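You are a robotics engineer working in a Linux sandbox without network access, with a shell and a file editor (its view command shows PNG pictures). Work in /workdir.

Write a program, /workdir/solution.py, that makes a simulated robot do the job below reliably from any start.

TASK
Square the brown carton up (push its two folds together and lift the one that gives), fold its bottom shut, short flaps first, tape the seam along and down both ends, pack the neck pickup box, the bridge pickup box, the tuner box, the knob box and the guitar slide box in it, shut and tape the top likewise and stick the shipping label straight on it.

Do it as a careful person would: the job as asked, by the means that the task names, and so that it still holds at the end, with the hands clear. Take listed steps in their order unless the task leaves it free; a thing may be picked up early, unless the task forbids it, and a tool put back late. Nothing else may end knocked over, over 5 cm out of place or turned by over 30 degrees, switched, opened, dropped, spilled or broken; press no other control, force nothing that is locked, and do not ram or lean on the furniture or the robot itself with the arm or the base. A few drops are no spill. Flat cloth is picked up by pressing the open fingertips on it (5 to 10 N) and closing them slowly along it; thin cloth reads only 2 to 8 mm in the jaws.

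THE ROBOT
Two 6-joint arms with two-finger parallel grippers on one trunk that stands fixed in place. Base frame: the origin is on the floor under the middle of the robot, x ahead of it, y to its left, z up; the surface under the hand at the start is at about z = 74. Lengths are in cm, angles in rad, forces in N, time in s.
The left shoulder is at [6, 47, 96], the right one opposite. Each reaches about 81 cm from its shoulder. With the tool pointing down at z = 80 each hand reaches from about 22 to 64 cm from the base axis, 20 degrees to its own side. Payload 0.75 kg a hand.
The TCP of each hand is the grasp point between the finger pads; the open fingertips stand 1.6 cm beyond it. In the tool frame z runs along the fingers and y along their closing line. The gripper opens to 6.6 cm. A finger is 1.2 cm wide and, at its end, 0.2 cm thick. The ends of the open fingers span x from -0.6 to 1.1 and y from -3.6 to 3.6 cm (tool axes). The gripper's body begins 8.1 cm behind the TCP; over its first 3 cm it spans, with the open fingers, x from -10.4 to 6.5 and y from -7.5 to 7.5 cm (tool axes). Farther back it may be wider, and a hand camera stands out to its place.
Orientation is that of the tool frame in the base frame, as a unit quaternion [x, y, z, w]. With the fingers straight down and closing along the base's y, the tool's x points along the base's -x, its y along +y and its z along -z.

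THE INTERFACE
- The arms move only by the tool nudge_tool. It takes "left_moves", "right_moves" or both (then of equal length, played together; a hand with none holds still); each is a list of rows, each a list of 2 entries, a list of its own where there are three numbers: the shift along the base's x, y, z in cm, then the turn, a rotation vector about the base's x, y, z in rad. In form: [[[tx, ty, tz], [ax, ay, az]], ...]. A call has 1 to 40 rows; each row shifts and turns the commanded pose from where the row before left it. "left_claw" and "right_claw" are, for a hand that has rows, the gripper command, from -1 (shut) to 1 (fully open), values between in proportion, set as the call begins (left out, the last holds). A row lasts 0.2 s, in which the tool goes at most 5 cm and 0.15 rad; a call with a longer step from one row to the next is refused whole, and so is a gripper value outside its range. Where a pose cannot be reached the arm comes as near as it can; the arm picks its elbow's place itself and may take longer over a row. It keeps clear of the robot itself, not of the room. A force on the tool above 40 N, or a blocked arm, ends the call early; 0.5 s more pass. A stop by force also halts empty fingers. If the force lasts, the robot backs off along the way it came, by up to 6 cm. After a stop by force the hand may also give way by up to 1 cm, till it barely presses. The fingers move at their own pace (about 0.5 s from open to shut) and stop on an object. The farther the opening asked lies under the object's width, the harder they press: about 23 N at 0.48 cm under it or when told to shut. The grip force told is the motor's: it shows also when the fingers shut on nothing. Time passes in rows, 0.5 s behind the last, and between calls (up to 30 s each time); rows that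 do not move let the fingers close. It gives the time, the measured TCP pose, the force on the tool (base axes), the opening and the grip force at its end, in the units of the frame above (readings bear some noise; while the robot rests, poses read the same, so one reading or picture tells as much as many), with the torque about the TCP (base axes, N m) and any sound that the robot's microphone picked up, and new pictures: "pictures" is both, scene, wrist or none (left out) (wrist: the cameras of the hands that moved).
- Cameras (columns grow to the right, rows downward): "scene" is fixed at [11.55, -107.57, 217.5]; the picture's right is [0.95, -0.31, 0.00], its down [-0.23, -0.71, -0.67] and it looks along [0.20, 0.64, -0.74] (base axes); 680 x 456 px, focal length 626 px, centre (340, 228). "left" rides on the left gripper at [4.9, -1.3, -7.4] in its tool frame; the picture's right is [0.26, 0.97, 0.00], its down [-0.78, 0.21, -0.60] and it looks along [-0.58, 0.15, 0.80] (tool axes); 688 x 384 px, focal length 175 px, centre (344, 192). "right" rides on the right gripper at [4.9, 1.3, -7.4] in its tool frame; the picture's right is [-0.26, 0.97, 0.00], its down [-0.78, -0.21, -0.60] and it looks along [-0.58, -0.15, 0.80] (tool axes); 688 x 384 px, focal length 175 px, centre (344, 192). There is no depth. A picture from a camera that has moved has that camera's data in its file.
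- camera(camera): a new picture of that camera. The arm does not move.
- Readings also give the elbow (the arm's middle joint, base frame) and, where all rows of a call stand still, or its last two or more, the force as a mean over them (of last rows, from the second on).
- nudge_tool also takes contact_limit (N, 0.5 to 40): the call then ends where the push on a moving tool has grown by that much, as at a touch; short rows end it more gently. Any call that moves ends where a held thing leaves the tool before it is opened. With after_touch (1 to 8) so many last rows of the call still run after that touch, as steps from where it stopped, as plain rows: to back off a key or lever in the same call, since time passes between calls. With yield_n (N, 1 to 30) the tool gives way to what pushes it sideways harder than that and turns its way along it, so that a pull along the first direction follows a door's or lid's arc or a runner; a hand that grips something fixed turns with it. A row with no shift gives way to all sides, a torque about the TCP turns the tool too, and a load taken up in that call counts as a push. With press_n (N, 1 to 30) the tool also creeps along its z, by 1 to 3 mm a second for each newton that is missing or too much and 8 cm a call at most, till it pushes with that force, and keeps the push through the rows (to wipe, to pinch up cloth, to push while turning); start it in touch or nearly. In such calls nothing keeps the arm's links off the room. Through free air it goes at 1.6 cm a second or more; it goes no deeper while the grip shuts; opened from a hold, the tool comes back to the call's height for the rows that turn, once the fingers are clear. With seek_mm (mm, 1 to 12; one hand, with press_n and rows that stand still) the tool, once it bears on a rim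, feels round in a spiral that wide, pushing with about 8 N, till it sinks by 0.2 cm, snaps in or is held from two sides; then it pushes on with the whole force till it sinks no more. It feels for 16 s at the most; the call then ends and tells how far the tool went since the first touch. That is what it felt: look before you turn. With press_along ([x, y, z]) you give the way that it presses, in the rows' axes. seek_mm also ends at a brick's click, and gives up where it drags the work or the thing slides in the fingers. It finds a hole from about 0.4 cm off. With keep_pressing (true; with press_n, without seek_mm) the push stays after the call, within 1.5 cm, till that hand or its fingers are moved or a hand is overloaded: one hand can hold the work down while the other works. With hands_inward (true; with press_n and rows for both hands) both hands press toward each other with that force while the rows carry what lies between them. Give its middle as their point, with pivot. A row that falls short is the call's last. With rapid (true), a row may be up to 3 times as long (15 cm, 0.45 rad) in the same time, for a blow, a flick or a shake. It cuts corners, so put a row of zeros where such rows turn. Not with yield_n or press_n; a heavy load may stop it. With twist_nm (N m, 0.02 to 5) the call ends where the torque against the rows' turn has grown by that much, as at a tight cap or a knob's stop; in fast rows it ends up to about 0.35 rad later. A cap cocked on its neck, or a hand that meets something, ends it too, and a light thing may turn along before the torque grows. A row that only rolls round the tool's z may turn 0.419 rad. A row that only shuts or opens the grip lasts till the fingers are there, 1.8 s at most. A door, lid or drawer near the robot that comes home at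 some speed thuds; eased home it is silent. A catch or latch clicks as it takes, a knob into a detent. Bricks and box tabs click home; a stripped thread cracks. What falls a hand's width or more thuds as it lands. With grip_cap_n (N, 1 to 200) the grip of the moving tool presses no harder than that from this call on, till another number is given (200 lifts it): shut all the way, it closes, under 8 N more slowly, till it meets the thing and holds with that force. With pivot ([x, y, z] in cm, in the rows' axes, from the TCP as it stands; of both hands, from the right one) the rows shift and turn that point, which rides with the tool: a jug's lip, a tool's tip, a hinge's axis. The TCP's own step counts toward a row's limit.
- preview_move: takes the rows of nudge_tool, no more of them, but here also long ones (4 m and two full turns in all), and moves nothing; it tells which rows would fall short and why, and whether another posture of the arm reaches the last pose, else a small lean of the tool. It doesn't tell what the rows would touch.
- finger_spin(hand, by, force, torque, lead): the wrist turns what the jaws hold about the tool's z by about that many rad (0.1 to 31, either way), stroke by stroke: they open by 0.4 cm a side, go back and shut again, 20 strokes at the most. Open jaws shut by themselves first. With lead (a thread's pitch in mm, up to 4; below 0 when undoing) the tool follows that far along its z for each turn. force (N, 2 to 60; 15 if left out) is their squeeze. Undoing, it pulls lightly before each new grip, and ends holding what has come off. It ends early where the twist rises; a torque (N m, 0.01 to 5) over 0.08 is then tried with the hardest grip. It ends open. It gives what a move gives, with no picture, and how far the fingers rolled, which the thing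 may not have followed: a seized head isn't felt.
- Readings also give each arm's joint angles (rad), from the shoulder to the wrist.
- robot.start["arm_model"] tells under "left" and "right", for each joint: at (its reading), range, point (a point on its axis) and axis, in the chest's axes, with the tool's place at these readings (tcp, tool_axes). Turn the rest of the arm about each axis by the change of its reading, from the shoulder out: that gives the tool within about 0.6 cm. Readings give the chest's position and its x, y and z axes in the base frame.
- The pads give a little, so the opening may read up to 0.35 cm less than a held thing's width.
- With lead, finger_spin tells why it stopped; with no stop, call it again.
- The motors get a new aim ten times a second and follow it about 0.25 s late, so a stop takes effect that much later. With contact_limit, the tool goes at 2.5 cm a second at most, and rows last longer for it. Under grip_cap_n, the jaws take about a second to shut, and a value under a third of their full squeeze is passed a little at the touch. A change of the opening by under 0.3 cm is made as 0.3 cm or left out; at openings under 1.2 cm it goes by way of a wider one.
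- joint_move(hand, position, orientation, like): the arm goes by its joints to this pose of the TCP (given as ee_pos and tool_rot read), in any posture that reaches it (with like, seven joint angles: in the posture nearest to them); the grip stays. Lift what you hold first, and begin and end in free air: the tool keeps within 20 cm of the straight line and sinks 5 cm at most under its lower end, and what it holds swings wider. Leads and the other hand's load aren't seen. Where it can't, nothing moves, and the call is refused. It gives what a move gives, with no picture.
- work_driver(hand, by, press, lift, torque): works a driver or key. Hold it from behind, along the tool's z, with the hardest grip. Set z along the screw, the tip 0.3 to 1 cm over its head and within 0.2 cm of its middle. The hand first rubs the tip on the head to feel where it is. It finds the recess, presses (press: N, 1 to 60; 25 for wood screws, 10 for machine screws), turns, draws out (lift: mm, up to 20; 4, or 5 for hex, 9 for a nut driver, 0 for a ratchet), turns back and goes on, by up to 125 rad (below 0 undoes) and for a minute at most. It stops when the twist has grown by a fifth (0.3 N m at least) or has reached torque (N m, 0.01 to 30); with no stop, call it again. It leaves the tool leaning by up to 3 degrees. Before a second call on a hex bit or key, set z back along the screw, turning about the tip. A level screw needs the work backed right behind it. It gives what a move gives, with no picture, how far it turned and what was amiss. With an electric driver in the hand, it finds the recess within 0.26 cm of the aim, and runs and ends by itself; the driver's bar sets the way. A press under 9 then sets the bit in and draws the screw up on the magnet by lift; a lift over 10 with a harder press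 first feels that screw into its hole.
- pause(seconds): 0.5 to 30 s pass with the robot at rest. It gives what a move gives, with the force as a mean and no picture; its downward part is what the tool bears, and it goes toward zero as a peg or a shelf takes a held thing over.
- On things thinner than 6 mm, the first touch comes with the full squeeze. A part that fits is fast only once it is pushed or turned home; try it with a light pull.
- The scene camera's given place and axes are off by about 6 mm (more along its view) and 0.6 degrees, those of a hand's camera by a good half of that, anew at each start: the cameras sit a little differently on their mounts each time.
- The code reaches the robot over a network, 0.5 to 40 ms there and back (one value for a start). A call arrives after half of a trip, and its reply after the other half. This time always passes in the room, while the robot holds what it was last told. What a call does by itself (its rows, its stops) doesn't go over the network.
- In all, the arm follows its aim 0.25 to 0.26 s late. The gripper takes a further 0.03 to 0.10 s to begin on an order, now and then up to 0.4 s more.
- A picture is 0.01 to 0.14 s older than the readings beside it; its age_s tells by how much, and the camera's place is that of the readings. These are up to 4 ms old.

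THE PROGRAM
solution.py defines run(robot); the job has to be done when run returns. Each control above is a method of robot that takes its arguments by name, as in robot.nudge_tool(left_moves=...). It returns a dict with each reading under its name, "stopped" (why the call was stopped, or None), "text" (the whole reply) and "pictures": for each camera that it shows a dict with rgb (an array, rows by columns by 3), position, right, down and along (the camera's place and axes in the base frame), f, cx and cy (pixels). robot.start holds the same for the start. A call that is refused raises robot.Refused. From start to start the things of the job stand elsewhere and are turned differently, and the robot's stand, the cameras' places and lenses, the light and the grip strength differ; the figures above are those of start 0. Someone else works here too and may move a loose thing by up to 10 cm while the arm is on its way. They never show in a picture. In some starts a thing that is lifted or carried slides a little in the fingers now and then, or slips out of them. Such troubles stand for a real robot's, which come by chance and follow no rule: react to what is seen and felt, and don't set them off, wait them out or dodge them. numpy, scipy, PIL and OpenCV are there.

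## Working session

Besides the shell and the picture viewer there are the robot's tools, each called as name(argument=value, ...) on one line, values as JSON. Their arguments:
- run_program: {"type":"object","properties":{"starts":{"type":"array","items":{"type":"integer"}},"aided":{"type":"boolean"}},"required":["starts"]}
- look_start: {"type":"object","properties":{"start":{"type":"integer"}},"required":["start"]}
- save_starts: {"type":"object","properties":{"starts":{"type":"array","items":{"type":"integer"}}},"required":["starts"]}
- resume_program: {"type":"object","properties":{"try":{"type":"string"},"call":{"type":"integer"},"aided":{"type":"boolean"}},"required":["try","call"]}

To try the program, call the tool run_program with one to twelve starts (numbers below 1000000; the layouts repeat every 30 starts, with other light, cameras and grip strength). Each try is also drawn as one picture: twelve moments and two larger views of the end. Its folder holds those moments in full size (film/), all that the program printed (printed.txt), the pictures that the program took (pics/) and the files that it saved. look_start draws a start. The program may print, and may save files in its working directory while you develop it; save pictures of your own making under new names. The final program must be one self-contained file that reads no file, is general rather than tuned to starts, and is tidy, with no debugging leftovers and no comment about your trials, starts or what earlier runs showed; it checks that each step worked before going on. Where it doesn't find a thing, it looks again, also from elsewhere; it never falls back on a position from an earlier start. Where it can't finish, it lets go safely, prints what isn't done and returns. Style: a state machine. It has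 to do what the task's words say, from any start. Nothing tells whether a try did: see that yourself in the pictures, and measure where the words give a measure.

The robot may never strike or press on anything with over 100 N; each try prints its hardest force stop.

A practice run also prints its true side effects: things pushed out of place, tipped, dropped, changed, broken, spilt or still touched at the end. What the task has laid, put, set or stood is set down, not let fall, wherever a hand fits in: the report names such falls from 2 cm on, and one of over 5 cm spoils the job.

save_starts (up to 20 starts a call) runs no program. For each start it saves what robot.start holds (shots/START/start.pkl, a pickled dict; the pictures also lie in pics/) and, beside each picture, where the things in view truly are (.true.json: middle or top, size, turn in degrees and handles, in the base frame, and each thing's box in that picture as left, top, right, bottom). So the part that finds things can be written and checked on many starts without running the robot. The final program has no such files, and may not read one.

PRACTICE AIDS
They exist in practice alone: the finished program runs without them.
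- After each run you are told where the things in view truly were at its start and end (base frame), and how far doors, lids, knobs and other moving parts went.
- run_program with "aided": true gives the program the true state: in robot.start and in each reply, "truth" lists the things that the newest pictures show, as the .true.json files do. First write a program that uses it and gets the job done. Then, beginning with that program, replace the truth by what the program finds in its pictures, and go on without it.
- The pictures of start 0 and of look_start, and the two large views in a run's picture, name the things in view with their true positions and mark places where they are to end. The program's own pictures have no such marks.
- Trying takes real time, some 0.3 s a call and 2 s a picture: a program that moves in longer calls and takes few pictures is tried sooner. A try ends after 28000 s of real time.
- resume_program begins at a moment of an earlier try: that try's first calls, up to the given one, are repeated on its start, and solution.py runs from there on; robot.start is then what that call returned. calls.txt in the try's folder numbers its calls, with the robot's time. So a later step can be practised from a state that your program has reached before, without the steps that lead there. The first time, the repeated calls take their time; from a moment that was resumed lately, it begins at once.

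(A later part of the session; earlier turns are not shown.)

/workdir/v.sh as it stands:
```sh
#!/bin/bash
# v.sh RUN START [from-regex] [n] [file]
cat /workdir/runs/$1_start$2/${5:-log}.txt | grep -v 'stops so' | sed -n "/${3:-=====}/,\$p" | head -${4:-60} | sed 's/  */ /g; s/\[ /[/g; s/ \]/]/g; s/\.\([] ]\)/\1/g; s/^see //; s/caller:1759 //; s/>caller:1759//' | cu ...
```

```bash
cd /workdir && ./v.sh 112 48 '===== tape_bottom' 75 trace | cut -c1-175 | sed 's/tape_seam:1660>//; s/ t0 w90 \[90 90 90 90\]//'
```

```text
===== tape_bottom call 164 t 243.5 cpu 13
tape_bottom:1912 #167 p74 lrs q0.66/600 m87 z2 box [42.4 0.6 -4.5] w90 [87 86 45 53] d[0.1 0.4] -0.4 | true t0 w89 [87 88 47 52] z0.1
168 247 shift:1538>close_in:1521 l[10.1 28.7 5.2]>[0.4 -0 0.1] F[1 1 5] w6.6 [42.4 0.3 87.1] y-4.1 t0 w89 [? 88 47 52]
169 249 shift:1538>close_in:1521 l[18.7 26.1 20.6]>[-8.4 3.3 -15.4] F[-5 3 2] w6.6 [42.4 0.3 87.1] y-4.1 t0 w89 [87 88 47 52]
170 252 shift:1538>close_in:1521 l[0.2 13.7 10.8]>[-0.2 0.1 -0.5] F[-8 2 1] w6.6 [42.4 0.3 87.1] y-4.1 t0 w89 [87 88 47 52]
171 254 shift:1538>close_in:1521 r[-0.4 -13.9 10]>[0.4 0 0.3] F[7 4 -5] w6.6 [42.4 0.3 87.1] y-4.1 t0 w89 [87 88 47 52]
172 255 shift:1538>close_in:1522 l[-0.2 13.9 3.5]>[0.2 -0.1 -0.2] F[-3 0 3] w6.6 r[-0.3 -13.8 3.6]>[0.3 -0 -0.3] F[1 1 4] w6.6 [42.4 0.3 87.1] y-4.2 t0 w89 [87 88 47 52]
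close_in:1523 #175 p77 lrs q0.73/404 m69 z4 box [42.5 0.7 -4.5] w88 [91 85 48 54] d[0.1 0.4] -0.4 | true t0 w89 [87 88 47 52] z0.0
176 256 shift:1538>close_in:1524 l[-0.1 12.7 3.4]>[0.1 0.1 -0.1] F[-8 3 3] w6.6 r[0.2 -12.8 3.4]>[-0.2 -0 -0.1] F[-6 -4 2] w6.6 [42.4 0.3 87.1] y-4.1 t0 w89 [87 88 47 52]
177 257 shift:1538>close_in:1524 r[0 -12.9 3.2]>[-0 0.1 0.1] F[7 3 -8] w6.6 [42.4 0.3 87.1] y-4.1 t0 w89 [87 88 47 52]
178 259 shift:1538>close_in:1525 l[2 12 3.2]>[-2.2 -2.4 0.1] F[-7 17 7] w6.6 r[1.9 -11.6 3.3]>[-1.7 2.2 0] F[-11 -22 6] w6.6 [44.3 0.6 87] y-4.1 t1 w90 [87 88 45 51]
179 260 tape_bottom:1914>shift:1540 l[2 12.1 5.1]>[-2.2 -2.5 0.7] F[2 12 -7] w6.6 r[2 -11.5 5.2]>[-1.8 2.2 0.6] F[0 -13 -8] w6.6 [44.4 0.6 89] y-3.7 t0 w90 [87 88 45 51]
180 266 tape_bottom:1914>shift:1541 l[-5.7 -9.9 4.4]>[0.4 -0.3 1.4] F[-11 20 2] w6.6 r[9 -27.7 5.8]>[-1.7 3.3 0] F[-5 -10 2] w6.6 [42.7 -18.6 88.3] y36.3 t6 w90 [87 87 45 50]
181 268 tape_bottom:1914>shift:1542 l[-5.4 -10.4 4.2]>[0.2 0.3 -0.9] F[-5 10 13] w6.6 r[9.5 -28.4 4.3]>[-2.1 4 -1] F[10 -13 11] w6.6 [42.9 -18.9 87.5] y36.4 t2 w90 [87 87 45 4
182 270 shift:1544>open_out:1530 l[0.2 13.2 3.2]>[-0.2 -0 0.5] F[4 -9 -6] w6.6 r[0.1 -13.3 3.9]>[-0 -0.1 -0.1] F[-14 0 2] w6.6 [42.1 -17.1 87.1] y36.6 t0 w90 [87 87 45 49]
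open_out:1531 #185 p80 lrs q0.79/441 m89 z2 box [42.2 -16.9 36.5] w90 [93 83 46 51] d[0.1 0.3] -0.1 | true t0 w90 [87 87 45 49] z0.0
186 271 shift:1544>open_out:1532 l[0.1 15.1 14.8]>[-0.2 0.1 0.2] F[1 -1 -5] w6.6 r[0.4 -15.4 15]>[-0.2 -0 -0] F[-16 0 0] w6.6 [42.1 -17.1 87.1] y36.6 t0 w90 [87 87 45 49]
187 273 tape_seam:1657>hold_shut:1580 l[-5 10.2 28.3]>[-0.1 -0 0] F[-4 7 0] w6.6 [42.1 -17.1 87.1] y36.6 t0 w90 [87 87 45 49]
188 275 tape_seam:1657>hold_shut:1580 l[-3.5 16.5 10.1]>[2.6 -5.9 18.1] F[-1 0 2] w6.6 [42.1 -17.1 87.1] y36.6 t0 w90 [87 87 45 49]
189 276 tape_seam:1657>hold_shut:1580 l[0.1 15 13.5]>[-0.1 -0 0.5] F[-4 10 -2] w6.6 [42.1 -17.1 87.1] y36.6 t0 w90 [87 87 45 49]
190 277 tape_seam:1657>hold_shut:1581 l[-0.1 5.1 12]>[0.1 -0 0] F[-8 16 -4] w6.6 [42.1 -17.2 87.1] y36.6 t0 w90 [87 87 45 49]
hold_shut:1582 #192 p82 sl q0.71/433 m73 z2 box [42.2 -17 36.6] w90 [87 82 46 50] d[0 0.2] -0.1 | true t0 w90 [87 87 45 49] z0.0
193 278 tape_seam:1657>hold_shut:1583 l[-0 5 11]>[-0 0 0] F[11 -21 4] w6.6 [42.1 -17.1 87.1] y36.7 t0 w90 [87 87 45 49]
194 281 tape_seam:1657>hold_shut:1584 l[0 4.8 6.7]>[-0.2 0.1 -1.4] F[3 -6 10] w6.5 [42.1 -17.2 87.1] y36.7 t0 w90 [89 89 73 74]
195 282 tape_seam:1657>hold_shut:1585 P14 l[0.1 4.7 5.8]>[-0.2 0.2 -0.5] F[0 -2 12] w6.5 [42.1 -17.2 87.1] y36.7 t0 w90 [89 89 83 84]
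hold_shut:1586 #197 p84 sl q0.65/310 m44 z2 box [42.1 -16.9 36.1] w90 [90 91 84 85] d[-0 0.3] -0.6 | true t0 w90 [89 89 83 84] z0.0
198 288 tape_seam:1658>rest:1030 r[-33.2 -31.6 12.6]>[0.1 -0.1 0.3] F[7 -4 2] w6.6 [42.1 -17.2 87.1] y36.6
find:1037 #200 p86 sr q0.70/258 m43 z1 tape g [51.5 -63.7 -49.9] 
201 295 close_on:1045>hover:1128 r[-22.2 -39.5 -7.1]>[0.4 -0.3 -0.2] F[1 0 3] w5.0 [42.1 -17.2 87.1] y36.6
close_on:1046 #203 p88 sr q0.80/471 m95 z2 tape g [51.6 -63.7 -49.6] d[0.3 0] 0 t0 z0.0
204 297 tape_seam:1659>take_gun:1132 r[-21.8 -40.2 -11.7]>[-0.2 -0 -0.1] F[-5 1 4] w5.0 [42.1 -17.2 87.1] y36.6
205 298 tape_seam:1659>take_gun:1132 r[-22.1 -40 -11.9]>[0.1 0 0.1] F[0 0 2] w5.0 [42.1 -17.2 87.1] y36.6
206 300 tape_seam:1659>take_gun:1133 r[-22.2 -39.9 -12]>[0.1 0 0.1] F[-1 1 6] w2.2 [42.1 -17.2 87.1] y36.6
207 302 tape_seam:1659>take_gun:1135 r[-22.2 -39.9 -5.7]>[0.2 0 0.9] F[2 0 -11] w2.2 [42.1 -17.2 87.1] y36.6
208 304 run_tape:1608 r[-22.2 -40.1 8.7]>[-0.2 0.2 0.6] F[3 -2 -11] w2.2 [42.1 -17.2 87.1] y36.6
209 309 run_tape:1609 r[1.6 -33.1 19.4]>[-0.3 0.4 -0.3] F[-14 4 -8] w2.2 [42.1 -17.2 87.1] y36.6
sight_roller:1594 #212 p91 lrs q0.64/692 m86 z21 gun [0.1 -0.1 0.4 -0.3 11.6 0.2] box [42.3 -17 36.3] w90 [90 91 87 89] d[0.1 0.2] -0.4 | true z0.1
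213 311 run_tape:1612 r[1.6 -30.9 8.6]>[0.3 -0.2 -0.1] F[-14 4 -4] w2.2 [42.1 -17.2 87.1] y36.6
214 312 run_tape:1612 r[1.9 -31.3 8.6]>[-0.1 -0.1 -0.1] F[-14 4 -4] w2.2 [42.1 -17.2 87.1] y36.6
sight_roller:1594 #217 p94 lrs q0.64/643 m89 z2 gun [0.2 -0 -0 0.1 0.1 1] box [42.2 -17 36.3] w90 [90 91 88 90] d[0.1 0.2] -0.3 | true z0.0
218 313 run_tape:1614 r[1.7 -29.4 8.1]>[0.1 -0.1 0.5] F[18 -3 -8] w2.2 [42.1 -17.2 87.1] y36.6
219 314 run_tape:1614 r[1.6 -29.8 8.3]>[-0 0.3 0.3] F[15 -3 -8] w2.2 [42.1 -17.2 87.1] y36.6
220 314 run_tape:1614 r[1.8 -29.5 8.8]>[-0 -0.1 -0.2] F[5 -1 -11] w2.2 [42.1 -17.2 87.1] y36.6
221 315 run_tape:1614 r[1.9 -29.3 9]>[-0 -0.3 -0.4] F[-10 2 -3] w2.2 [42.1 -17.2 87.1] y36.6
222 318 run_tape:1615 P6 r[1.3 -28.5 7.7]>[1 -0.3 1.3] F[19 -8 -7] w2.2 [42.1 -17.2 87.1] y36.6
 TXT 223 run_tape:1616 ['heard: rip']
223 322 run_tape:1616 P5 r[1.6 -27.3 12.9]>[0.8 -0.9 -0.6] F[8 -5 -10] w2.3 [42.1 -17.2 87.1] y36.6
 TXT 224 run_tape:1617 ['heard: rip']
224 330 run_tape:1617 r[3 -15.2 24.3]>[0.2 -2.4 -0.7] F[15 2 1] w2.2 [42.1 -17.2 87.1] y36.7
sight_roller:1594 #227 p97 lrs q0.65/692 m97 z5 gun [0.1 -0.1 -0 -0.4 -0.5 2.5] box [42.2 -17 36.3] w89 [90 91 90 91] d[0 0.2] -0.4 | true z0.0
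228 332 run_tape:1619 r[1.6 -17.2 23.3]>[0 0.1 0.1] F[14 2 0] w2.2 [42.1 -17.2 87.1] y36.7
 TXT 229 run_tape:1620 ['heard: rip']
229 334 run_tape:1620 P5 r[1.6 -17.1 22.1]>[0.1 -0 1.2] F[13 1 4] w2.2 [42.1 -17.2 87.1] y36.7
 TXT 230 run_tape:1621 ['heard: rip, rip, rip, rip']
230 339 run_tape:1621 P5 r[1.6 -10.3 22.2]>[0.1 0 0.6] F[10 1 5] w2.2 [42.1 -17.2 87.1] y36.7
231 342 run_tape:1622>make_way:1640 l[6.3 8.5 5.6]>[-0.3 -0.2 2.2] F[-9 9 3] w0.0 [42.3 -17.1 87.1] y36.5
sight_roller:1594 #234 p100 lrs q0.69/580 m90 z3 gun [0.1 0 -0 0.2 -1.8 -2.5] box [42.3 -16.9 36.1] w90 [90 91 90 90] d[0 0.3] -0.5 | true z0.0
235 344 run_tape:1622>make_way:1642 l[4.5 7.7 5.6]>[0.5 0.1 0.9] F[-10 9 3] w0.0 [42.3 -17.1 87.1] y36.5
236 344 run_tape:1622>make_way:1642 l[5.4 7.5 5.6]>[-0.4 -0.3 0.9] F[2 -2 -5] w0.0 [42.3 -17.1 87.1] y36.5
237 347 run_tape:1622>make_way:1643 P14 l[5.3 6.8 5.6]>[-0.4 0.6 0.1] F[6 -4 14] w0.0 [42.2 -17.1 87.1] y36.6
 TXT 238 run_tape:1623 ['heard: rip, rip, rip']
238 352 run_tape:1623 P5 r[1.5 -3.9 22.2]>[0.2 0 1.1] F[4 0 4] w2.3 [42.2 -17.1 87.1] y36.6
 TXT 239 run_tape:1624 ['heard: rip, rip, rip']
239 361 run_tape:1624 P5 r[1.7 8.4 22.8]>[0.6 -0.8 1.8] F[-2 2 -2] w2.4 [42.2 -17.1 87.1] y36.6
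240 362 run_tape:1624 P5 r[1.5 8.7 22.1]>[0.8 -0.7 2.6] F[-1 0 0] w2.4 [42.2 -17.1 87.1] y36.6
 TXT 241 run_tape:1627 ['heard: snap']
241 364 run_tape:1627 P5 r[1.9 9.7 21.9]>[-0.3 -0 0.2] F[0 2 9] w2.4 [42.3 -17.1 87.1] y36.6
242 365 run_tape:1627 P5 r[2 10.5 21.9]>[-0.2 -0.2 0] F[-1 -1 11] w2.3 [42.3 -17.1 87.1] y36.6
243 367 run_tape:1627 P5 r[1.8 11.2 21.8]>[-0 -0.2 0.1] F[-3 -4 6] w2.2 [42.3 -17.1 87.1] y36.6
244 369 run_tape:1627 P5 r[1.9 11.7 21.7]>[-0.1 -0.2 0.1] F[-1 -2 9] w2.2 [42.3 -17.1 87.1] y36.6
245 377 run_tape:1630 r[1.6 26.8 17]>[0.3 -0.2 1.1] F[0 -16 -8] w2.2 [42.2 -17.1 87.1] y36.6
246 378 run_tape:1630 r[1.5 27.7 16]>[0.3 -0.1 1.2] F[0 -17 -6] w2.2 [42.2 -17.1 87.1] y36.6
247 380 run_tape:1631 r[1.9 26.9 16.2]>[-0.1 -0.1 0.5] F[0 23 -4] w2.2 [42.2 -17.1 87.1] y36.6
248 382 run_tape:1632 P5 r[1.2 24.3 16.6]>[-0.9 2.5 -0.4] F[-1 22 -4] w2.2 [42.2 -17.2 87.1] y36.6
249 387 run_tape:1633 P5 r[1.1 22.7 11.7]>[-1.5 3.1 -0.3] F[-3 12 -2] w2.4 [42.2 -17.2 87.1] y36.6
```

```bash
cd /workdir; wc -l new/*.py; cat b.sh; ls runs | tail -5
```

```text
   444 new/core.py
   125 new/dev.py
   148 new/eyes.py
   133 new/handle.py
   184 new/job.py
   103 new/pack.py
   373 new/see.py
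   189 new/shut.py
   133 new/square.py
   118 new/tape.py
   142 new/things.py
  2092 total
#!/bin/bash
# b.sh final | b.sh [STOP_STATE [GIVEUP [RUN START CALL]]]
cd /workdir; cat new/{core,see,things,eyes,handle,square,shut,tape,pack,job}.py > solution.py
if [ "$1" != final ]; then
echo "STOP='${1:-done}'; GIVEUP=${2:-4}" >> solution.py
if [ -n "$3" ]; then python3 - >> solution.py <<E
import pickle,zlib,base64
D=pickle.load(open('runs/$3_start$4/data.pkl','rb')); S=D['states'][$5]
print('RESUME=%r'%base64.b64encode(zlib.compress(pickle.dumps((S,D['lessons'][:S['lessons']])))))
E
fi
cat new/dev.py >> solution.py; [ -n "$X" ] && cat $X >> solution.py
fi
python3 -m py_compile solution.py
112_start74
112_start75
sol110.py
sol111.py
sol112.py
```

```bash
cd /workdir; cat new/core.py
```

```text
import re
from collections import Counter
from contextlib import suppress
from itertools import product

import numpy as np
import cv2
from scipy.linalg import block_diag
from scipy.ndimage import gaussian_filter1d, maximum_filter1d, minimum_filter1d, uniform_filter1d
from scipy.spatial.transform import Rotation

HANDS = ('left', 'right')
SIDE = {'left': 1, 'right': -1}
UP = np.array([0., 0., 1.])
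TABLE = 74.0


# ---------------------------------------------------------------- geometry

def rot(v):
    return cv2.Rodrigues(np.array(v, float))[0]


def rotvec(R):
    return Rotation.from_matrix(R).as_rotvec()


def Rx(deg):
    return rot([np.radians(deg), 0, 0])


def Ry(deg):
    return rot([0, np.radians(deg), 0])


def Rz(deg):
    return rot([0, 0, np.radians(deg)])


def vec(*a):
    return np.array(a, float)


def unit(v):
    return np.asarray(v, float) / np.linalg.norm(v)


def heading(v):
    return np.degrees(np.arctan2(v[1], v[0]))


def wrap(deg, period=360):
    return (deg + period / 2) % period - period / 2


class Pose:
    """A rigid frame: a point p and the axes R."""

    def __init__(self, p=(0, 0, 0), R=np.eye(3)):
        self.p, self.R = np.array(p, float), np.array(R, float)

    def __matmul__(self, other):
        return Pose(self.p + self.R @ other.p, self.R @ other.R)

    def __call__(self, *x):
        return np.asarray(x[0] if len(x) == 1 else x, float) @ self.R.T + self.p

    def __add__(self, shift):
        return Pose(self.p + shift, self.R)

    def __sub__(self, shift):
        return Pose(self.p - shift, self.R)

    def inv(self):
        return Pose(-self.R.T @ self.p, self.R.T)

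    def local(self, x):
        return (np.asarray(x, float) - self.p) @ self.R

    def toward(self, other, t):
        return Pose(self.p + t * (other.p - self.p), rot(t * rotvec(other.R @ self.R.T)) @ self.R)

    def gap(self, other):
        """Distance in cm and angle in rad to another pose."""
        return np.linalg.norm(other.p - self.p), np.linalg.norm(rotvec(other.R @ self.R.T))

    @property
    def yaw(self):
        return heading(self.R[:, 0])


def tool(azimuth, tilt, roll=0):
    """Tool axes: fingers `tilt` degrees off straight down, towards `azimuth`."""
    return Rz(azimuth) @ Ry(-tilt) @ np.diag([-1., 1., -1.]) @ Rz(roll)


TIP = vec(0.25, 0, 1.6)


def place(point, R, part=TIP):
    """The tool pose that brings `part` (tool frame) to `point`."""
    return Pose(np.asarray(point, float) - R @ np.asarray(part, float), R)


def grid(lo, hi, n):
    return np.stack(np.meshgrid(*map(np.linspace, lo, hi, np.broadcast_to(n, 3))), -1).reshape(-1, 3)


def back_off(pose, by):
    return pose - pose.R[:, 2] * by


def amended(pose, error, pivot=None):
    """The pose shifted (cm) and turned (degrees) about a pivot, by default its fingertips."""
    pivot, R = pose(TIP) if pivot is None else pivot, rot(np.radians(error[3:]))
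    return Pose(pivot + error[:3] + R @ (pose.p - pivot), R @ pose.R)


def kinship(a, b):
    """How alike the errors of an arm are in two sets of postures."""
    return np.exp(-((np.atleast_2d(a)[:, None] - b) ** 2).sum(2) / (2 * 1.2 ** 2))


# ---------------------------------------------------------------- the arms

def hand_points(width):
    """Points on the outside of a hand and its wrist, in the tool frame."""
    fingers = [(.25 + x * (.6 + 2.4 * t), s * (width / 2 + .2 + 3.4 * t), 1.6 - 9.7 * t)
               for t in np.linspace(0, 1, 14) for x in (-1, 0, 1) for s in (-1, 1)]
    return np.vstack([fingers, grid((-2.5, -7.5, -11), (2.5, 7.5, -8.1), 5), grid((-10.4, -2.5, -14), (7, 2.5, -8), 5),
                      grid((-3, -3, -23), (3, 3, -15), 3)])


HAND_POINTS = hand_points(6.6)


class Failed(Exception):
    """A step did not work."""


class Slipped(Failed):
    """What the fingers were shut on has left them."""


class Arm:
    """Kinematics of one arm, with the errors of its readings and the play that friction leaves in its joints."""
    UPPER, FORE, HAND, BEND = 30.59, 30.0, 19.98, 0.1965
    LOW = vec(-3.054, -1.815, 0.035, -3.054, -1.83, -3.054)
    HIGH = vec(3.054, 1.2217, 3.106, 3.054, 2.199, 3.054)

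    def __init__(self, name):
        self.name = name
        self.shoulder = vec(6, 47 * SIDE[name], 96)
        self.signs = vec(-1, 1, 1, -1, 1, -1) if name == 'left' else np.ones(6)
        self.offsets, self.postures, self.drifts = np.zeros(6), np.zeros((0, 6)), np.zeros((0, 6))
        self.q = self.aim = self.sent = self.side = self.width = self.force = None
        self.wall = np.inf

    def read(self, reply):
        told = np.delete(reply[self.name + '_joint angles'], 2) * self.signs
        pose = Pose(reply[self.name + '_ee_pos'], Rotation.from_quat(reply[self.name + '_tool_rot']).as_matrix())
        q = self.solve(pose, told)
        self.q = told if q is None else q
        self.width = reply[self.name + '_grip_width']
        self.force = np.array(reply[self.name + '_wrist_force'])

    @property
    def pose(self):
        return self.forward(self.q)

    @property
    def goal(self):
        return self.forward(self.aim)

    def elbow(self, q):
        a = q[1] + self.BEND
        return self.shoulder + self.UPPER * vec(np.sin(a) * np.cos(q[0]), np.sin(a) * np.sin(q[0]), np.cos(a))

    def nominal(self, q):
        """The tool's pose as the robot reads it at these joint angles."""
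        fore = rot([0, 0, q[0]]) @ rot([0, q[1] + q[2], 0])
        R = fore @ rot([0, 0, q[3]]) @ rot([0, q[4], 0]) @ rot([0, 0, q[5]])
        return Pose(self.elbow(q) + self.FORE * fore[:, 2] + self.HAND * R[:, 2], R)

    def solve(self, pose, near=None):
        """Joint angles that read as a pose (the wrist posture closest to `near`), or None."""
        w = pose.p - self.HAND * pose.R[:, 2] - self.shoulder
        c = (w @ w - self.UPPER ** 2 - self.FORE ** 2) / (2 * self.UPPER * self.FORE)
        if abs(c) > 1.1:
            return None
        yaw, e = np.arctan2(w[1], w[0]), np.arccos(np.clip(c, -1, .985))
        a = np.arctan2(np.hypot(w[0], w[1]), w[2]) - np.arctan2(self.FORE * np.sin(e), self.UPPER + self.FORE * np.cos(e))
        M = (rot([0, 0, yaw]) @ rot([0, a + e, 0])).T @ pose.R
        q = vec(yaw, a - self.BEND, e + self.BEND, np.arctan2(M[1, 2], M[0, 2]),
                np.arccos(np.clip(M[2, 2], -1, 1)), np.arctan2(M[2, 1], -M[2, 0]))
        if near is None:
            return q
        return min((near + wrap(x - near, 2 * np.pi) for x in (q, self.flipped(q))), key=lambda x: np.abs(x - near).sum())

    @staticmethod
    def flipped(q):
        """The posture with the same pose and the wrist bent the other way."""
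        return wrap(q * [1, 1, 1, 1, -1, 1] + [0, 0, 0, np.pi, 0, np.pi], 2 * np.pi)

    def drift(self, q):
        return kinship(q, self.postures)[0] @ self.drifts

    def forward(self, q):
        """Where the tool truly is at these joint angles, as far as the cameras have shown."""
        return amended(self.nominal(q + self.offsets), self.drift(q))

    def joints(self, pose, near=None):
        """Joint angles that truly bring the tool to a pose, or None."""
        q = self.solve(pose, near)
        for _ in range(2):
            if q is not None:
                q = self.solve(amended(pose, -self.drift(q)), q)
        return None if q is None else q - self.offsets

    def jacobian(self, q):
        """Shift (cm) and turn (degrees) of the fingertips per degree of each joint."""
        here, there = self.nominal(q), [self.nominal(q + np.radians(.01) * e) for e in np.eye(6)]
        return 100 * np.array([np.r_[p(TIP) - here(TIP), np.degrees(rotvec(p.R @ here.R.T))] for p in there]).T

    def margin(self, pose, near=None):
        """How far the joints are from their limits (rad) and the arm from the wall (dm); negative out of reach."""
        q = self.solve(pose, near)
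        if q is None:
            return -1.
        room = self.wall - max(pose(HAND_POINTS)[:, 1].max(), self.elbow(q)[1] + 7.5)
        return min((q - self.LOW).min(), (self.HIGH - q).min(), q[2] - self.BEND - 0.25, room / 10)

    def off_wall(self, pose):
        return pose - vec(0, max(0, pose(HAND_POINTS)[:, 1].max() + .7 - self.wall), 0)

    def raised(self, pose, height):
        """The pose with its fingertips lifted to `height`, or as far as the arm reaches."""
        pose, lifts = self.off_wall(pose), np.linspace(max(0, height - pose(TIP)[2]), 0, 5)
        return next((pose + UP * z for z in lifts if self.margin(pose + UP * z) > 0), pose)

    def fingers(self):
        """The corners of either finger, in the tool frame."""
        sections = (.7, .7, .35, 1.7), (1.9, 1.4, 4, -3), (2.3, 1.6, 4.5, -6.5)
        return [[(.25 + x * half, side * (self.width / 2 + y), z) for inner, outer, thick, z in sections
                 for half, y in ((inner, -.1), (outer, thick)) for x in (-1, 1)] for side in (-1, 1)]

    def pieces(self):
        """The corners of the convex pieces that make up the arm."""
        pose, elbow, cube = self.pose, self.elbow(self.q), grid((-1, -1, -1), (1, 1, 1), 2)
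        links = [(self.shoulder, elbow, 4.5), (elbow, pose(0, 0, -self.HAND), 3), (pose(0, 0, -self.HAND), pose(0, 0, -10), 3)]
        hand = self.fingers() + [grid((-3, -7.7, -11.5), (3, 7.7, -5.5), 2), grid((-11, -3, -14), (7.5, 3, -6.5), 2)]
        return [np.vstack([a + r * cube, b + r * cube]) for a, b, r in links] + [pose(points) for points in hand]

    def play(self, q):
        """Per joint: the sag under gravity and half the width of the friction band."""
        a = np.sin(q[1] + self.BEND)
        return vec(0, 22 * a - 6, 4, 0, 2, 0) * 1e-3, vec(3, 7 + 9.5 * abs(a), 7, 3, 3, 3) * 1e-3

    def follow(self, poses):
        """The postures that take the tool through the poses."""
        postures = [self.aim]
        for pose in poses:
            q = self.joints(self.off_wall(pose), postures[-1])
            if q is None or max((self.LOW - q).max(), (q - self.HIGH).max()) > .15:
                raise Failed('the %s hand cannot reach %s' % (self.name, pose.p.round()))
            postures.append(np.clip(q, self.LOW + .04, self.HIGH - .04))
        return postures[1:]

    def rows(self, postures):
        """Rows that lead the tool through the postures, each joint led past its friction."""
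        sag, band = self.play(self.q)
        anchor = self.aim
        side = np.clip((self.sent + sag - anchor) / band, -1, 1)
        last, rows = self.nominal(self.sent), []
        for q in postures:
            moved = np.abs(q - anchor) > 0.002
            side = np.where(moved, np.sign(q - anchor), side)
            anchor = np.where(moved, q, anchor)
            sag, band = self.play(q)
            self.sent = q - sag + side * band
            aim = self.nominal(self.sent)
            aim = last.toward(aim, 1 / max(1, *np.divide(last.gap(aim), (4.9, .148))))
            rows.append([(aim.p - last.p).tolist(), rotvec(aim.R @ last.R.T).tolist()])
            last = aim
        self.aim, self.side = q, side
        return rows

    def relearn(self, before):
        """After a free move: explain the pose reached by the friction band alone."""
        sag, band = self.play(self.q)
        slid = (self.q - before) * self.side > 0.004
        inside = np.clip((self.sent + sag - self.q) / band, -0.8, 0.8)
        self.sent, self.aim = self.q - sag + band * np.where(slid, self.side, inside), self.q

    def bear(self, along, force):
        """After a press: the command lies beyond the friction band, in the pressing direction."""
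        sag, band = self.play(self.q)
        torque = unit(along) @ self.jacobian(self.q)[:3] * np.degrees(.01) * force
        self.side = np.clip(torque / 0.5, -1, 1)
        self.sent, self.aim = self.q - sag + band * self.side, self.q

    def reset(self):
        self.sent, self.aim, self.side = self.q, self.q, np.zeros(6)


class Body:
    """Both arms, moved by target poses."""
    STILL = [[0, 0, 0], [0, 0, 0]]

    def __init__(self, robot):
        self.robot = robot
        self.arm = {h: Arm(h) for h in HANDS}
        self.left, self.right = self.arm['left'], self.arm['right']
        self.take(robot.start)
        for arm in self.arm.values():
            arm.reset()

    def take(self, reply):
        self.reply = reply
        for arm in self.arm.values():
            arm.read(reply)
        return reply

    def nudge(self, **args):
        """One call of the tool; raises Failed where it was cut short."""
        self.take(self.robot.nudge_tool(**args))
        short = re.findall(r'short by ([\d.]+) cm and ([\d.]+) rad', self.reply['text'])
        why = self.reply['stopped'] or any(float(cm) > 2 or float(rad) > .1 for cm, rad in short) and 'a pose is out of reach'
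        if why:
            for h in HANDS:
                if h + '_moves' in args:
                    self.arm[h].reset()
            raise (Slipped if 'left the tool' in why else Failed)(why)

    def move(self, left=None, right=None, step=2.5, turn=0.11, free=True, wait=0, holding=False, **args):
        """Goes through a pose or a list of poses per hand.

        With `free` false the hand may bear on something, and what it falls short is kept as a push.
        """
        paths = {h: p if isinstance(p, list) else [p] for h, p in zip(HANDS, (left, right)) if p is not None}
        legs = max(map(len, paths.values()))
        paths = {h: [self.arm[h].goal] + p + p[-1:] * (legs - len(p)) for h, p in paths.items()}
        dense = {h: [] for h in paths}
        for i in range(legs):
            gaps = [p[i].gap(p[i + 1]) for p in paths.values()]
            n = int(np.ceil(max(max(d / step, a / turn, 1e-6) for d, a in gaps)))
            for h, p in paths.items():
                dense[h] += [p[i].toward(p[i + 1], (k + 1) / n) for k in range(n)]
        for h in dense:
            dense[h] = self.arm[h].follow(dense[h] + dense[h][-1:] * wait)
        done = 0
        while done < len(dense[h]):
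            before = {h: self.arm[h].q for h in dense}
            try:
                self.nudge(**{h + '_moves': self.arm[h].rows(p[done:done + 40]) for h, p in dense.items()}, **args)
                done += 40
            except Slipped as why:
                if holding:
                    raise
                done += int(re.search(r'row (\d+)', str(why)).group(1))
        if free:
            for h in dense:
                self.arm[h].relearn(before[h])

    def reach(self, left=None, right=None, tolerance=0.2, tries=3, **args):
        """A free move, corrected until the hands are within `tolerance` of their last poses, or get no nearer."""
        self.move(left, right, **args)
        ends = {h: p[-1] if isinstance(p, list) else p for h, p in zip(HANDS, (left, right)) if p is not None}
        last = dict.fromkeys(ends, np.inf)
        for _ in range(tries):
            off = {h: max(np.divide(self.arm[h].pose.gap(p), (tolerance, .025))) for h, p in ends.items()}
            ends, last = {h: p for h, p in ends.items() if 1 < off[h] < max(2, .8 * last[h])}, off
            if ends:
                self.move(**ends, holding=args.get('holding', False))

    def travel(self, height, left=None, right=None, **args):
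        """Up to `height` (of the fingertips), across by the joints, and down to the poses."""
        paths = {}
        for h, end in zip(HANDS, (left, right)):
            if end is None:
                continue
            arm = self.arm[h]
            qa, qb = arm.joints(arm.raised(arm.goal, height), arm.q), arm.joints(arm.raised(end, height))
            if qa is None or qb is None:
                raise Failed('the %s hand cannot reach %s' % (h, end.p.round()))
            across = [arm.forward(qa + (qb - qa) * t) for t in np.linspace(0, 1, 7)]
            paths[h] = [arm.raised(p, height) for p in across] + [end]
        self.move(step=4, turn=0.13, **paths, **args)

    def swing(self, hand, pose, bend, **args):
        """Goes by the joints to a pose, with the wrist bent down (1) or up (-1)."""
        arm = self.arm[hand]
        start, end = arm.aim, arm.solve(pose)
        end = end if end is None else arm.joints(pose, end if bend > 0 else arm.flipped(end))
        if end is None:
            raise Failed('the %s hand cannot reach %s' % (hand, pose.p.round()))
        if start[4] * end[4] < 0:
            before, after = (np.r_[(start + t * (end - start))[:3], 0, side * .45, end[3] + end[5]] for t, side in ((.5, -bend), (.5, bend)))
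            self.sweep(hand, start, before, **args)
            goal = arm.nominal(after)
            self.take(self.robot.joint_move(hand=hand, position=goal.p.tolist(), orientation=Rotation.from_matrix(goal.R).as_quat().tolist(),
                                            like=np.insert(after * arm.signs, 2, 0).tolist()))
            arm.reset()
            start = arm.q
        self.sweep(hand, start, end, **args)

    def sweep(self, hand, start, end, **args):
        shares = np.linspace(0, 1, 2 + int(np.abs(end - start).max() / .35))[1:]
        self.move(**{hand: [self.arm[hand].forward(start + (end - start) * t) for t in shares]}, step=4, turn=.13, **args)

    def grip(self, wait=4, **claws):
        """Sets the openings (cm; 0 shuts) of the named hands, which stay where they are."""
        args = {k: claws.pop(k) for k in list(claws) if k not in HANDS}
        for h, width in claws.items():
            args[h + '_claw'] = claw(width)
            args[h + '_moves'] = [self.STILL] * wait
        self.nudge(**args)

    def clamp(self, hand, least, most, what):
        """Shuts a hand on a thing that is between so many cm wide."""
        self.grip(**{hand: 0}, wait=6)
        if not least < self.arm[hand].width < most:
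            raise Failed('the %s hand did not get the %s' % (hand, what))

    def press(self, hand, force, along=-UP, rows=12, keep=False):
        """Creeps along a direction until the hand pushes with `force`; with `keep` it goes on pushing."""
        extra = {'keep_pressing': True} if keep else {}
        self.nudge(**{hand + '_moves': [self.STILL] * rows}, press_n=force, press_along=list(map(float, along)), **extra)
        self.arm[hand].bear(along, force)

    def rub(self, hand, poses, force, along=-UP, keep=False, **args):
        """Goes through poses while pushing with `force` along a direction."""
        extra = {'keep_pressing': True} if keep else {}
        self.move(**{hand: poses}, free=False, press_n=force, press_along=list(map(float, along)), **extra, **args)
        self.arm[hand].bear(along, force)

    def feel(self, hand, part=TIP):
        """Touches what lies under a fingertip; gives the height above the table at which it is felt."""
        self.press(hand, 5)
        return self.arm[hand].pose(part)[2] - TABLE


def claw(width):
    return float(np.clip(width / 3.3 - 1, -1, 1))
```

```bash
cd /workdir; cat new/tape.py new/job.py
```

```text
# ---------------------------------------------------------------- taping

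STATION = level_pose(42, -16.7, 36)
ROLLER = vec(14, -5, 0)


def upright_gun(y, z, lean):
    """The gun with its roller over the seam, its handle leaning `lean` degrees towards +y."""
    return place((0, y, z), Rx(-lean) @ np.array([[0, 0, -1], [0, -1, 0], [-1, 0, 0.]]), ROLLER)


class Taping(Carrying):
    def hold_shut(self):
        """Holds both long flaps down with the open left hand."""
        span = lambda z: self.carton.frame @ place((0, 5, z), tool(-90, 38))
        self.swing('left', span(14) + self.carton.frame.R[:, 1] * 10, 1, left_claw=1)
        self.move(left=span(12))
        self.see_carton('scene', 'left')
        self.reach(left=span(11))
        self.move(left=span(5.3), step=.7, free=False)
        self.press('left', 14, keep=True, rows=6)
        self.see_carton('scene', 'left', flaps=(90, 90, 90, 90), loaded=['left'])

    def sight_roller(self):
        """Finds how the gun lies in the hand and the carton under it."""
        carton, held, pivot = self.carton, self.right.pose @ self.grasp.inv(), self.grasp.p
        gun = lambda f: held @ amended(Pose(), f[:6], pivot)
        shape = lambda f: np.vstack([posed(self.gun.faces, gun(f)), carton.shape(f[6:])])
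        spread = np.r_[.5, .3, .4, 2, 4, 2, carton.spread(.6, (0, 0, 2, 2))]
        fit = self.best_fit(shape, [np.r_[np.zeros(6), carton.figures()]], spread, self.look(loaded=HANDS))
        if not fit:
            raise Failed('the tape gun is not to be seen in the hand')
        self.learn(fit)
        carton.adopt(fit.figures[6:])
        self.grasp = gun(fit.figures).inv() @ self.right.pose

    def run_tape(self):
        """Rolls the tape up one end, along the seam and down the other end."""
        at = lambda *where: self.carton.frame @ upright_gun(*where) @ self.grasp
        height = lambda: self.carton.frame.local((self.right.pose @ self.grasp.inv())(ROLLER))[2]
        go = lambda *steps, **how: self.move(right=[at(*step) for step in steps], holding=True, **how)
        roll = lambda where, along=-UP, **how: self.rub('right', at(*where), 5, along, holding=True, **{'step': .3, **how})
        ahead = self.carton.frame.R[:, 1]
        self.move(right=self.right.goal + UP * 15, holding=True)
        self.swing('right', at(-18, 9, -45), 1, holding=True)
        self.load = 'right', self.stow_gun
        self.sight_roller()
        self.reach(right=at(-15.5, .3, -52), holding=True)
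        self.sight_roller()
        self.reach(right=at(-13.6, .3, -52), holding=True)
        self.press('right', 6, ahead)
        roll((-12.6, 4, -52), ahead)
        go((-13, 6.8, -48), (-11.8, 7.6, -35), (-9.5, 7.4, -15), step=.5, turn=.05)
        self.sight_roller()
        go((-9.3, 7, -15), step=.5)
        self.press('right', 5, rows=8)
        roll((-2.5, 6.4, -15))
        self.make_way()
        roll((3, 6.4, -12))
        roll((8.5, 6.4, 8))
        top = height()
        for y in np.arange(10, 14.1, .6):
            roll((y, height(), 10), step=.2, wait=2)
            if height() < top - .4:
                break
        go((13.2, 6.6, 20), (13.9, 6, 40), (14, 4.8, 58), step=.5, turn=.05)
        go((13.4, 4.3, 58), step=.4)
        self.press('right', 5, -ahead)
        roll((12.6, -1, 58), -ahead)
        go((15.5, -.5, 54), step=1)

    def make_way(self):
        """Moves the left hand off the seam, to hold the carton by the far flap."""
        box, span = self.carton.frame, self.left.goal
        hold = lambda: self.carton.frame @ place((4.9, 7.5, 5.3), tool(-140, 54))
        self.move(left=[span + UP * 2, span + box.R @ vec(3, 4, 3), hold() + box.R @ vec(1, 1, 2.5)], left_claw=-1)
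        self.sight_roller()
        self.reach(left=hold() + UP * 1.2)
        self.press('left', 14, keep=True)

    def stow_gun(self):
        """Lifts the gun, which cuts the tape, takes it back over the carton and lays it down."""
        aloft = lambda y: self.carton.frame @ upright_gun(y, 10.6, np.interp(y, (-18, 5, 16), (-45, 0, 34))) @ self.grasp
        y = np.clip(1.2 * self.carton.frame.local((self.right.pose @ self.grasp.inv())(ROLLER))[1], -18, 16)
        self.move(right=aloft(y), step=1, holding=True)
        self.move(right=[aloft(min(y, 5)), aloft(-18)], holding=True)
        self.move(left=[self.left.goal + UP * 4, self.left.goal + vec(-4, 14, 6)])
        self.swing('right', PARK @ self.grasp + UP * 22, 1, holding=True)
        self.load = 'right', lambda: self.lay_gun(PARK)
        self.lay_gun(PARK)

    def tape_seam(self):
        self.hold_shut()
        self.rest('right')
        self.take_gun([Pose((-4.7, -1.78, -.5), tool(0, 38, 180))], PARK)
        self.run_tape()
        self.stow_gun()

    def tape_cover(self):
        """The shares of the seam and of the upper part of either end wall on which tape shows."""
        self.travel(100, **{h: self.carton.frame @ from_end(h, 20, 6, 15) for h in HANDS}, left_claw=1, right_claw=1)
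        box = self.see_carton(flaps=(90, 90, 90, 90))
        self.move(**{h: box @ from_end(h, 20, 16, 15) for h in HANDS})
        stretches = [(np.linspace((0, -10.3, 5.3), (0, 10.3, 5.3), 20), UP)]
        stretches += [(np.linspace((0, s * 11.3, 4.4), (0, s * 11.3, 2.2), 6), vec(0, s, 0)) for s in (1, -1)]
        shares = []
        for line, normal in stretches:
            seen, taped = np.zeros((2, len(line)), bool)
            for view in self.views:
                if unit(box.local(view.frame().p) - line.mean(0)) @ normal > .25:
                    warmth = view.shades(box(line + np.outer((-.6, .6, -5.5, 5.5), (1, 0, 0))[:, None])) @ (1, 0, -1)
                    card = warmth[2:][np.isfinite(warmth[2:])]
                    lead = warmth[:2].min(0) - (np.median(card) if len(card) else np.nan)
                    seen, taped = seen | np.isfinite(lead), taped | (lead > .12)
            shares.append(taped.sum() / max(seen.sum(), 1))
        return shares


# ---------------------------------------------------------------- the state machine

class Job(Packing):
    """Each state does one step, checks it and gives the next state; a step that fails is let go of and tried again."""
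    STATES = ('survey', 'park_gun', 'clear_bench', 'bring_to_bench', 'square_up', 'stand_carton', 'fold_bottom', 'tape_bottom',
              'turn_over', 'open_top', 'pack_boxes', 'fold_top', 'tape_top', 'put_label', 'return_gun', 'done')
    TRIES = 6

    def __init__(self, robot):
        super().__init__(robot)
        self.state, self.failures = self.STATES[0], Counter()

    def work(self):
        while self.state != 'done':
            try:
                self.state = getattr(self, self.state)() or self.STATES[self.STATES.index(self.state) + 1]
            except (Failed, self.robot.Refused, np.linalg.LinAlgError, cv2.error) as why:
                print('%s: %s' % (self.state, why))
                self.failures[self.state] += 1
                self.let_go(why)
                if self.failures[self.state] == self.TRIES:
                    print('Not done:', ', '.join(self.STATES[self.STATES.index(self.state):-1]))
                    return

    def let_go(self, why):
        """Sets down what is held, and takes the hands up and away."""
        for arm in self.arm.values():
            arm.reset()
        if isinstance(why, Slipped):
            self.load = None
        for step in [self.unload, self.unload, self.lower, self.withdraw] + [lambda h=h: self.rest(h) for h in HANDS]:
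            with suppress(Failed, self.robot.Refused):
                step()

    def unload(self):
        if self.load:
            self.load[1]()

    def lower(self):
        """Lets a load that could not be put in its place down on what is under it."""
        (hand, _), self.load, height = self.load or (None, None), None, np.inf
        while hand and self.arm[hand].pose.p[2] < height - 1:
            height = self.arm[hand].pose.p[2]
            self.press(hand, 5, rows=25)

    def withdraw(self):
        self.grip(**{h: min(6.6, arm.width + 1.5) for h, arm in self.arm.items()})
        self.move(**{h: back_off(arm.goal, 4) if arm.goal.R[2, 2] > -.77 else arm.raised(arm.goal, arm.goal.p[2] + 4)
                     for h, arm in self.arm.items()}, step=1)

    def survey(self):
        self.travel(95, **VANTAGES[0], left_claw=1, right_claw=1)
        views = self.look('right')
        self.rest('right')
        views += self.look('scene', 'left')
        for thing in [self.flat, self.gun, self.label] + self.items:
            if not self.pick_out(thing, views):
                self.find(thing, *HANDS)
        self.see_wall()

    def park_gun(self):
        self.move_gun(PARK)

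    def clear_bench(self):
        for item in self.items:
            inner = {'left': 19, 'right': 32}[item.hand]
            if (item.corners(item.pose)[:, 1] * SIDE[item.hand]).min() < inner:
                self.move_aside(item, inner + 5)
            elif clearance(self.fold_points(self.fold_place()), item.boxes()) < .6:
                self.move_aside(item, max(inner + 5, abs(item.pose.p[1]) + 3))

    def bring_to_bench(self):
        shift, turn = self.find(self.flat, *HANDS).gap(BENCH)
        if shift > 2 or turn > .09:
            if clearance(self.fold_points(self.fold_place()), self.label.boxes()) < .3:
                self.push_flat()
            self.carry_flat()
        shift, turn = self.flat.pose.gap(BENCH)
        if shift > 2.5 or turn > .11:
            raise Failed('the flat carton did not come to the bench')

    def square_up(self):
        if self.failures['square_up']:
            if self.see_tube(3, 25, 50, 75, 90) > 80:
                return
            if self.flat.angle < 10 and self.flat.pose.gap(BENCH)[0] > 3:
                return 'bring_to_bench'
        self.pin_flat((.64, .76, .5)[self.failures['square_up'] % 3])
        if not self.lift_fold():
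            raise Failed('the fold did not give')

    def stand_carton(self):
        if not self.carton:
            self.stand_up()
        self.see_carton()

    def fold_bottom(self):
        self.fold_flaps(107, 3.6)

    def fold_flaps(self, deepest, low):
        again = self.failures[self.state]
        if again:
            self.see_flaps()
            if self.displaced(MIDDLE, 4.5):
                self.shift(MIDDLE)
                self.rest()
                self.see_flaps()
        loose = self.carton.upper[:2].min() < 72
        if loose:
            if again and self.carton.upper[2:].max() > -5:
                self.splay_longs(35)
            if self.carton.upper[2:].min() < -25:
                self.gather()
            self.fold_shorts(deepest)
            self.pinch_near(low)
        self.fold_far(pinching=loose)
        self.fold_near()
        if self.carton.upper[:2].min() < 72 or self.carton.upper[2:].min() < 30:
            raise Failed('the flaps are not folded in')

    def displaced(self, spot, by):
        """Whether the carton stands more than so many cm, or the like in its turn, off a spot."""
        shift, turn = self.carton.frame.gap(spot + UP * (self.carton.frame.p[2] - TABLE))
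        return max(shift, 20 * turn) > by

    def tape_bottom(self):
        self.see_carton()
        if self.displaced(STATION, 3.5):
            self.shift(STATION)
        self.tape_seam()
        if min(self.tape_cover()) < .8:
            raise Failed('the tape does not cover the seam and both ends')

    def turn_over(self):
        if self.carton.on_skirt:
            self.flip(MIDDLE + (-1, 0, 0))
        self.see_carton()

    def open_top(self):
        self.splay_shorts()
        self.splay_longs(100)
        if self.carton.upper.max() > -15:
            raise Failed('the flaps do not stay open')
        self.rest()

    def pack_boxes(self):
        for item in self.items:
            if item.pose:
                other = HANDS[item.hand == 'left']
                if self.arm[other].goal.gap(REST[other])[0] > 5:
                    self.rest(other)
                self.pack(item)
                self.failures[self.state] = 0
        self.rest('right')

    def fold_top(self):
        self.fold_flaps(103, 3.9)

    def tape_top(self):
        self.tape_bottom()

    def put_label(self):
        if not (self.failures['put_label'] and self.see_label() is not None):
            clear = level_pose(42, np.clip(self.gun_home.p[1] + 25, -2, 12), 20)
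            self.see_carton()
            if self.displaced(clear, 3.5):
                self.shift(clear)
                self.rest('right')
            self.stick_label(*self.peel_label())
        label = self.see_label()
        if label is None:
            raise Failed('the label is not on the carton')
        if abs(label[2]) > 8:
            print('Not done well: the label lies %.0f degrees askew' % abs(label[2]))
        self.rest()

    def return_gun(self):
        self.move_gun(self.gun_home)


def run(robot):
    Job(robot).work()
```

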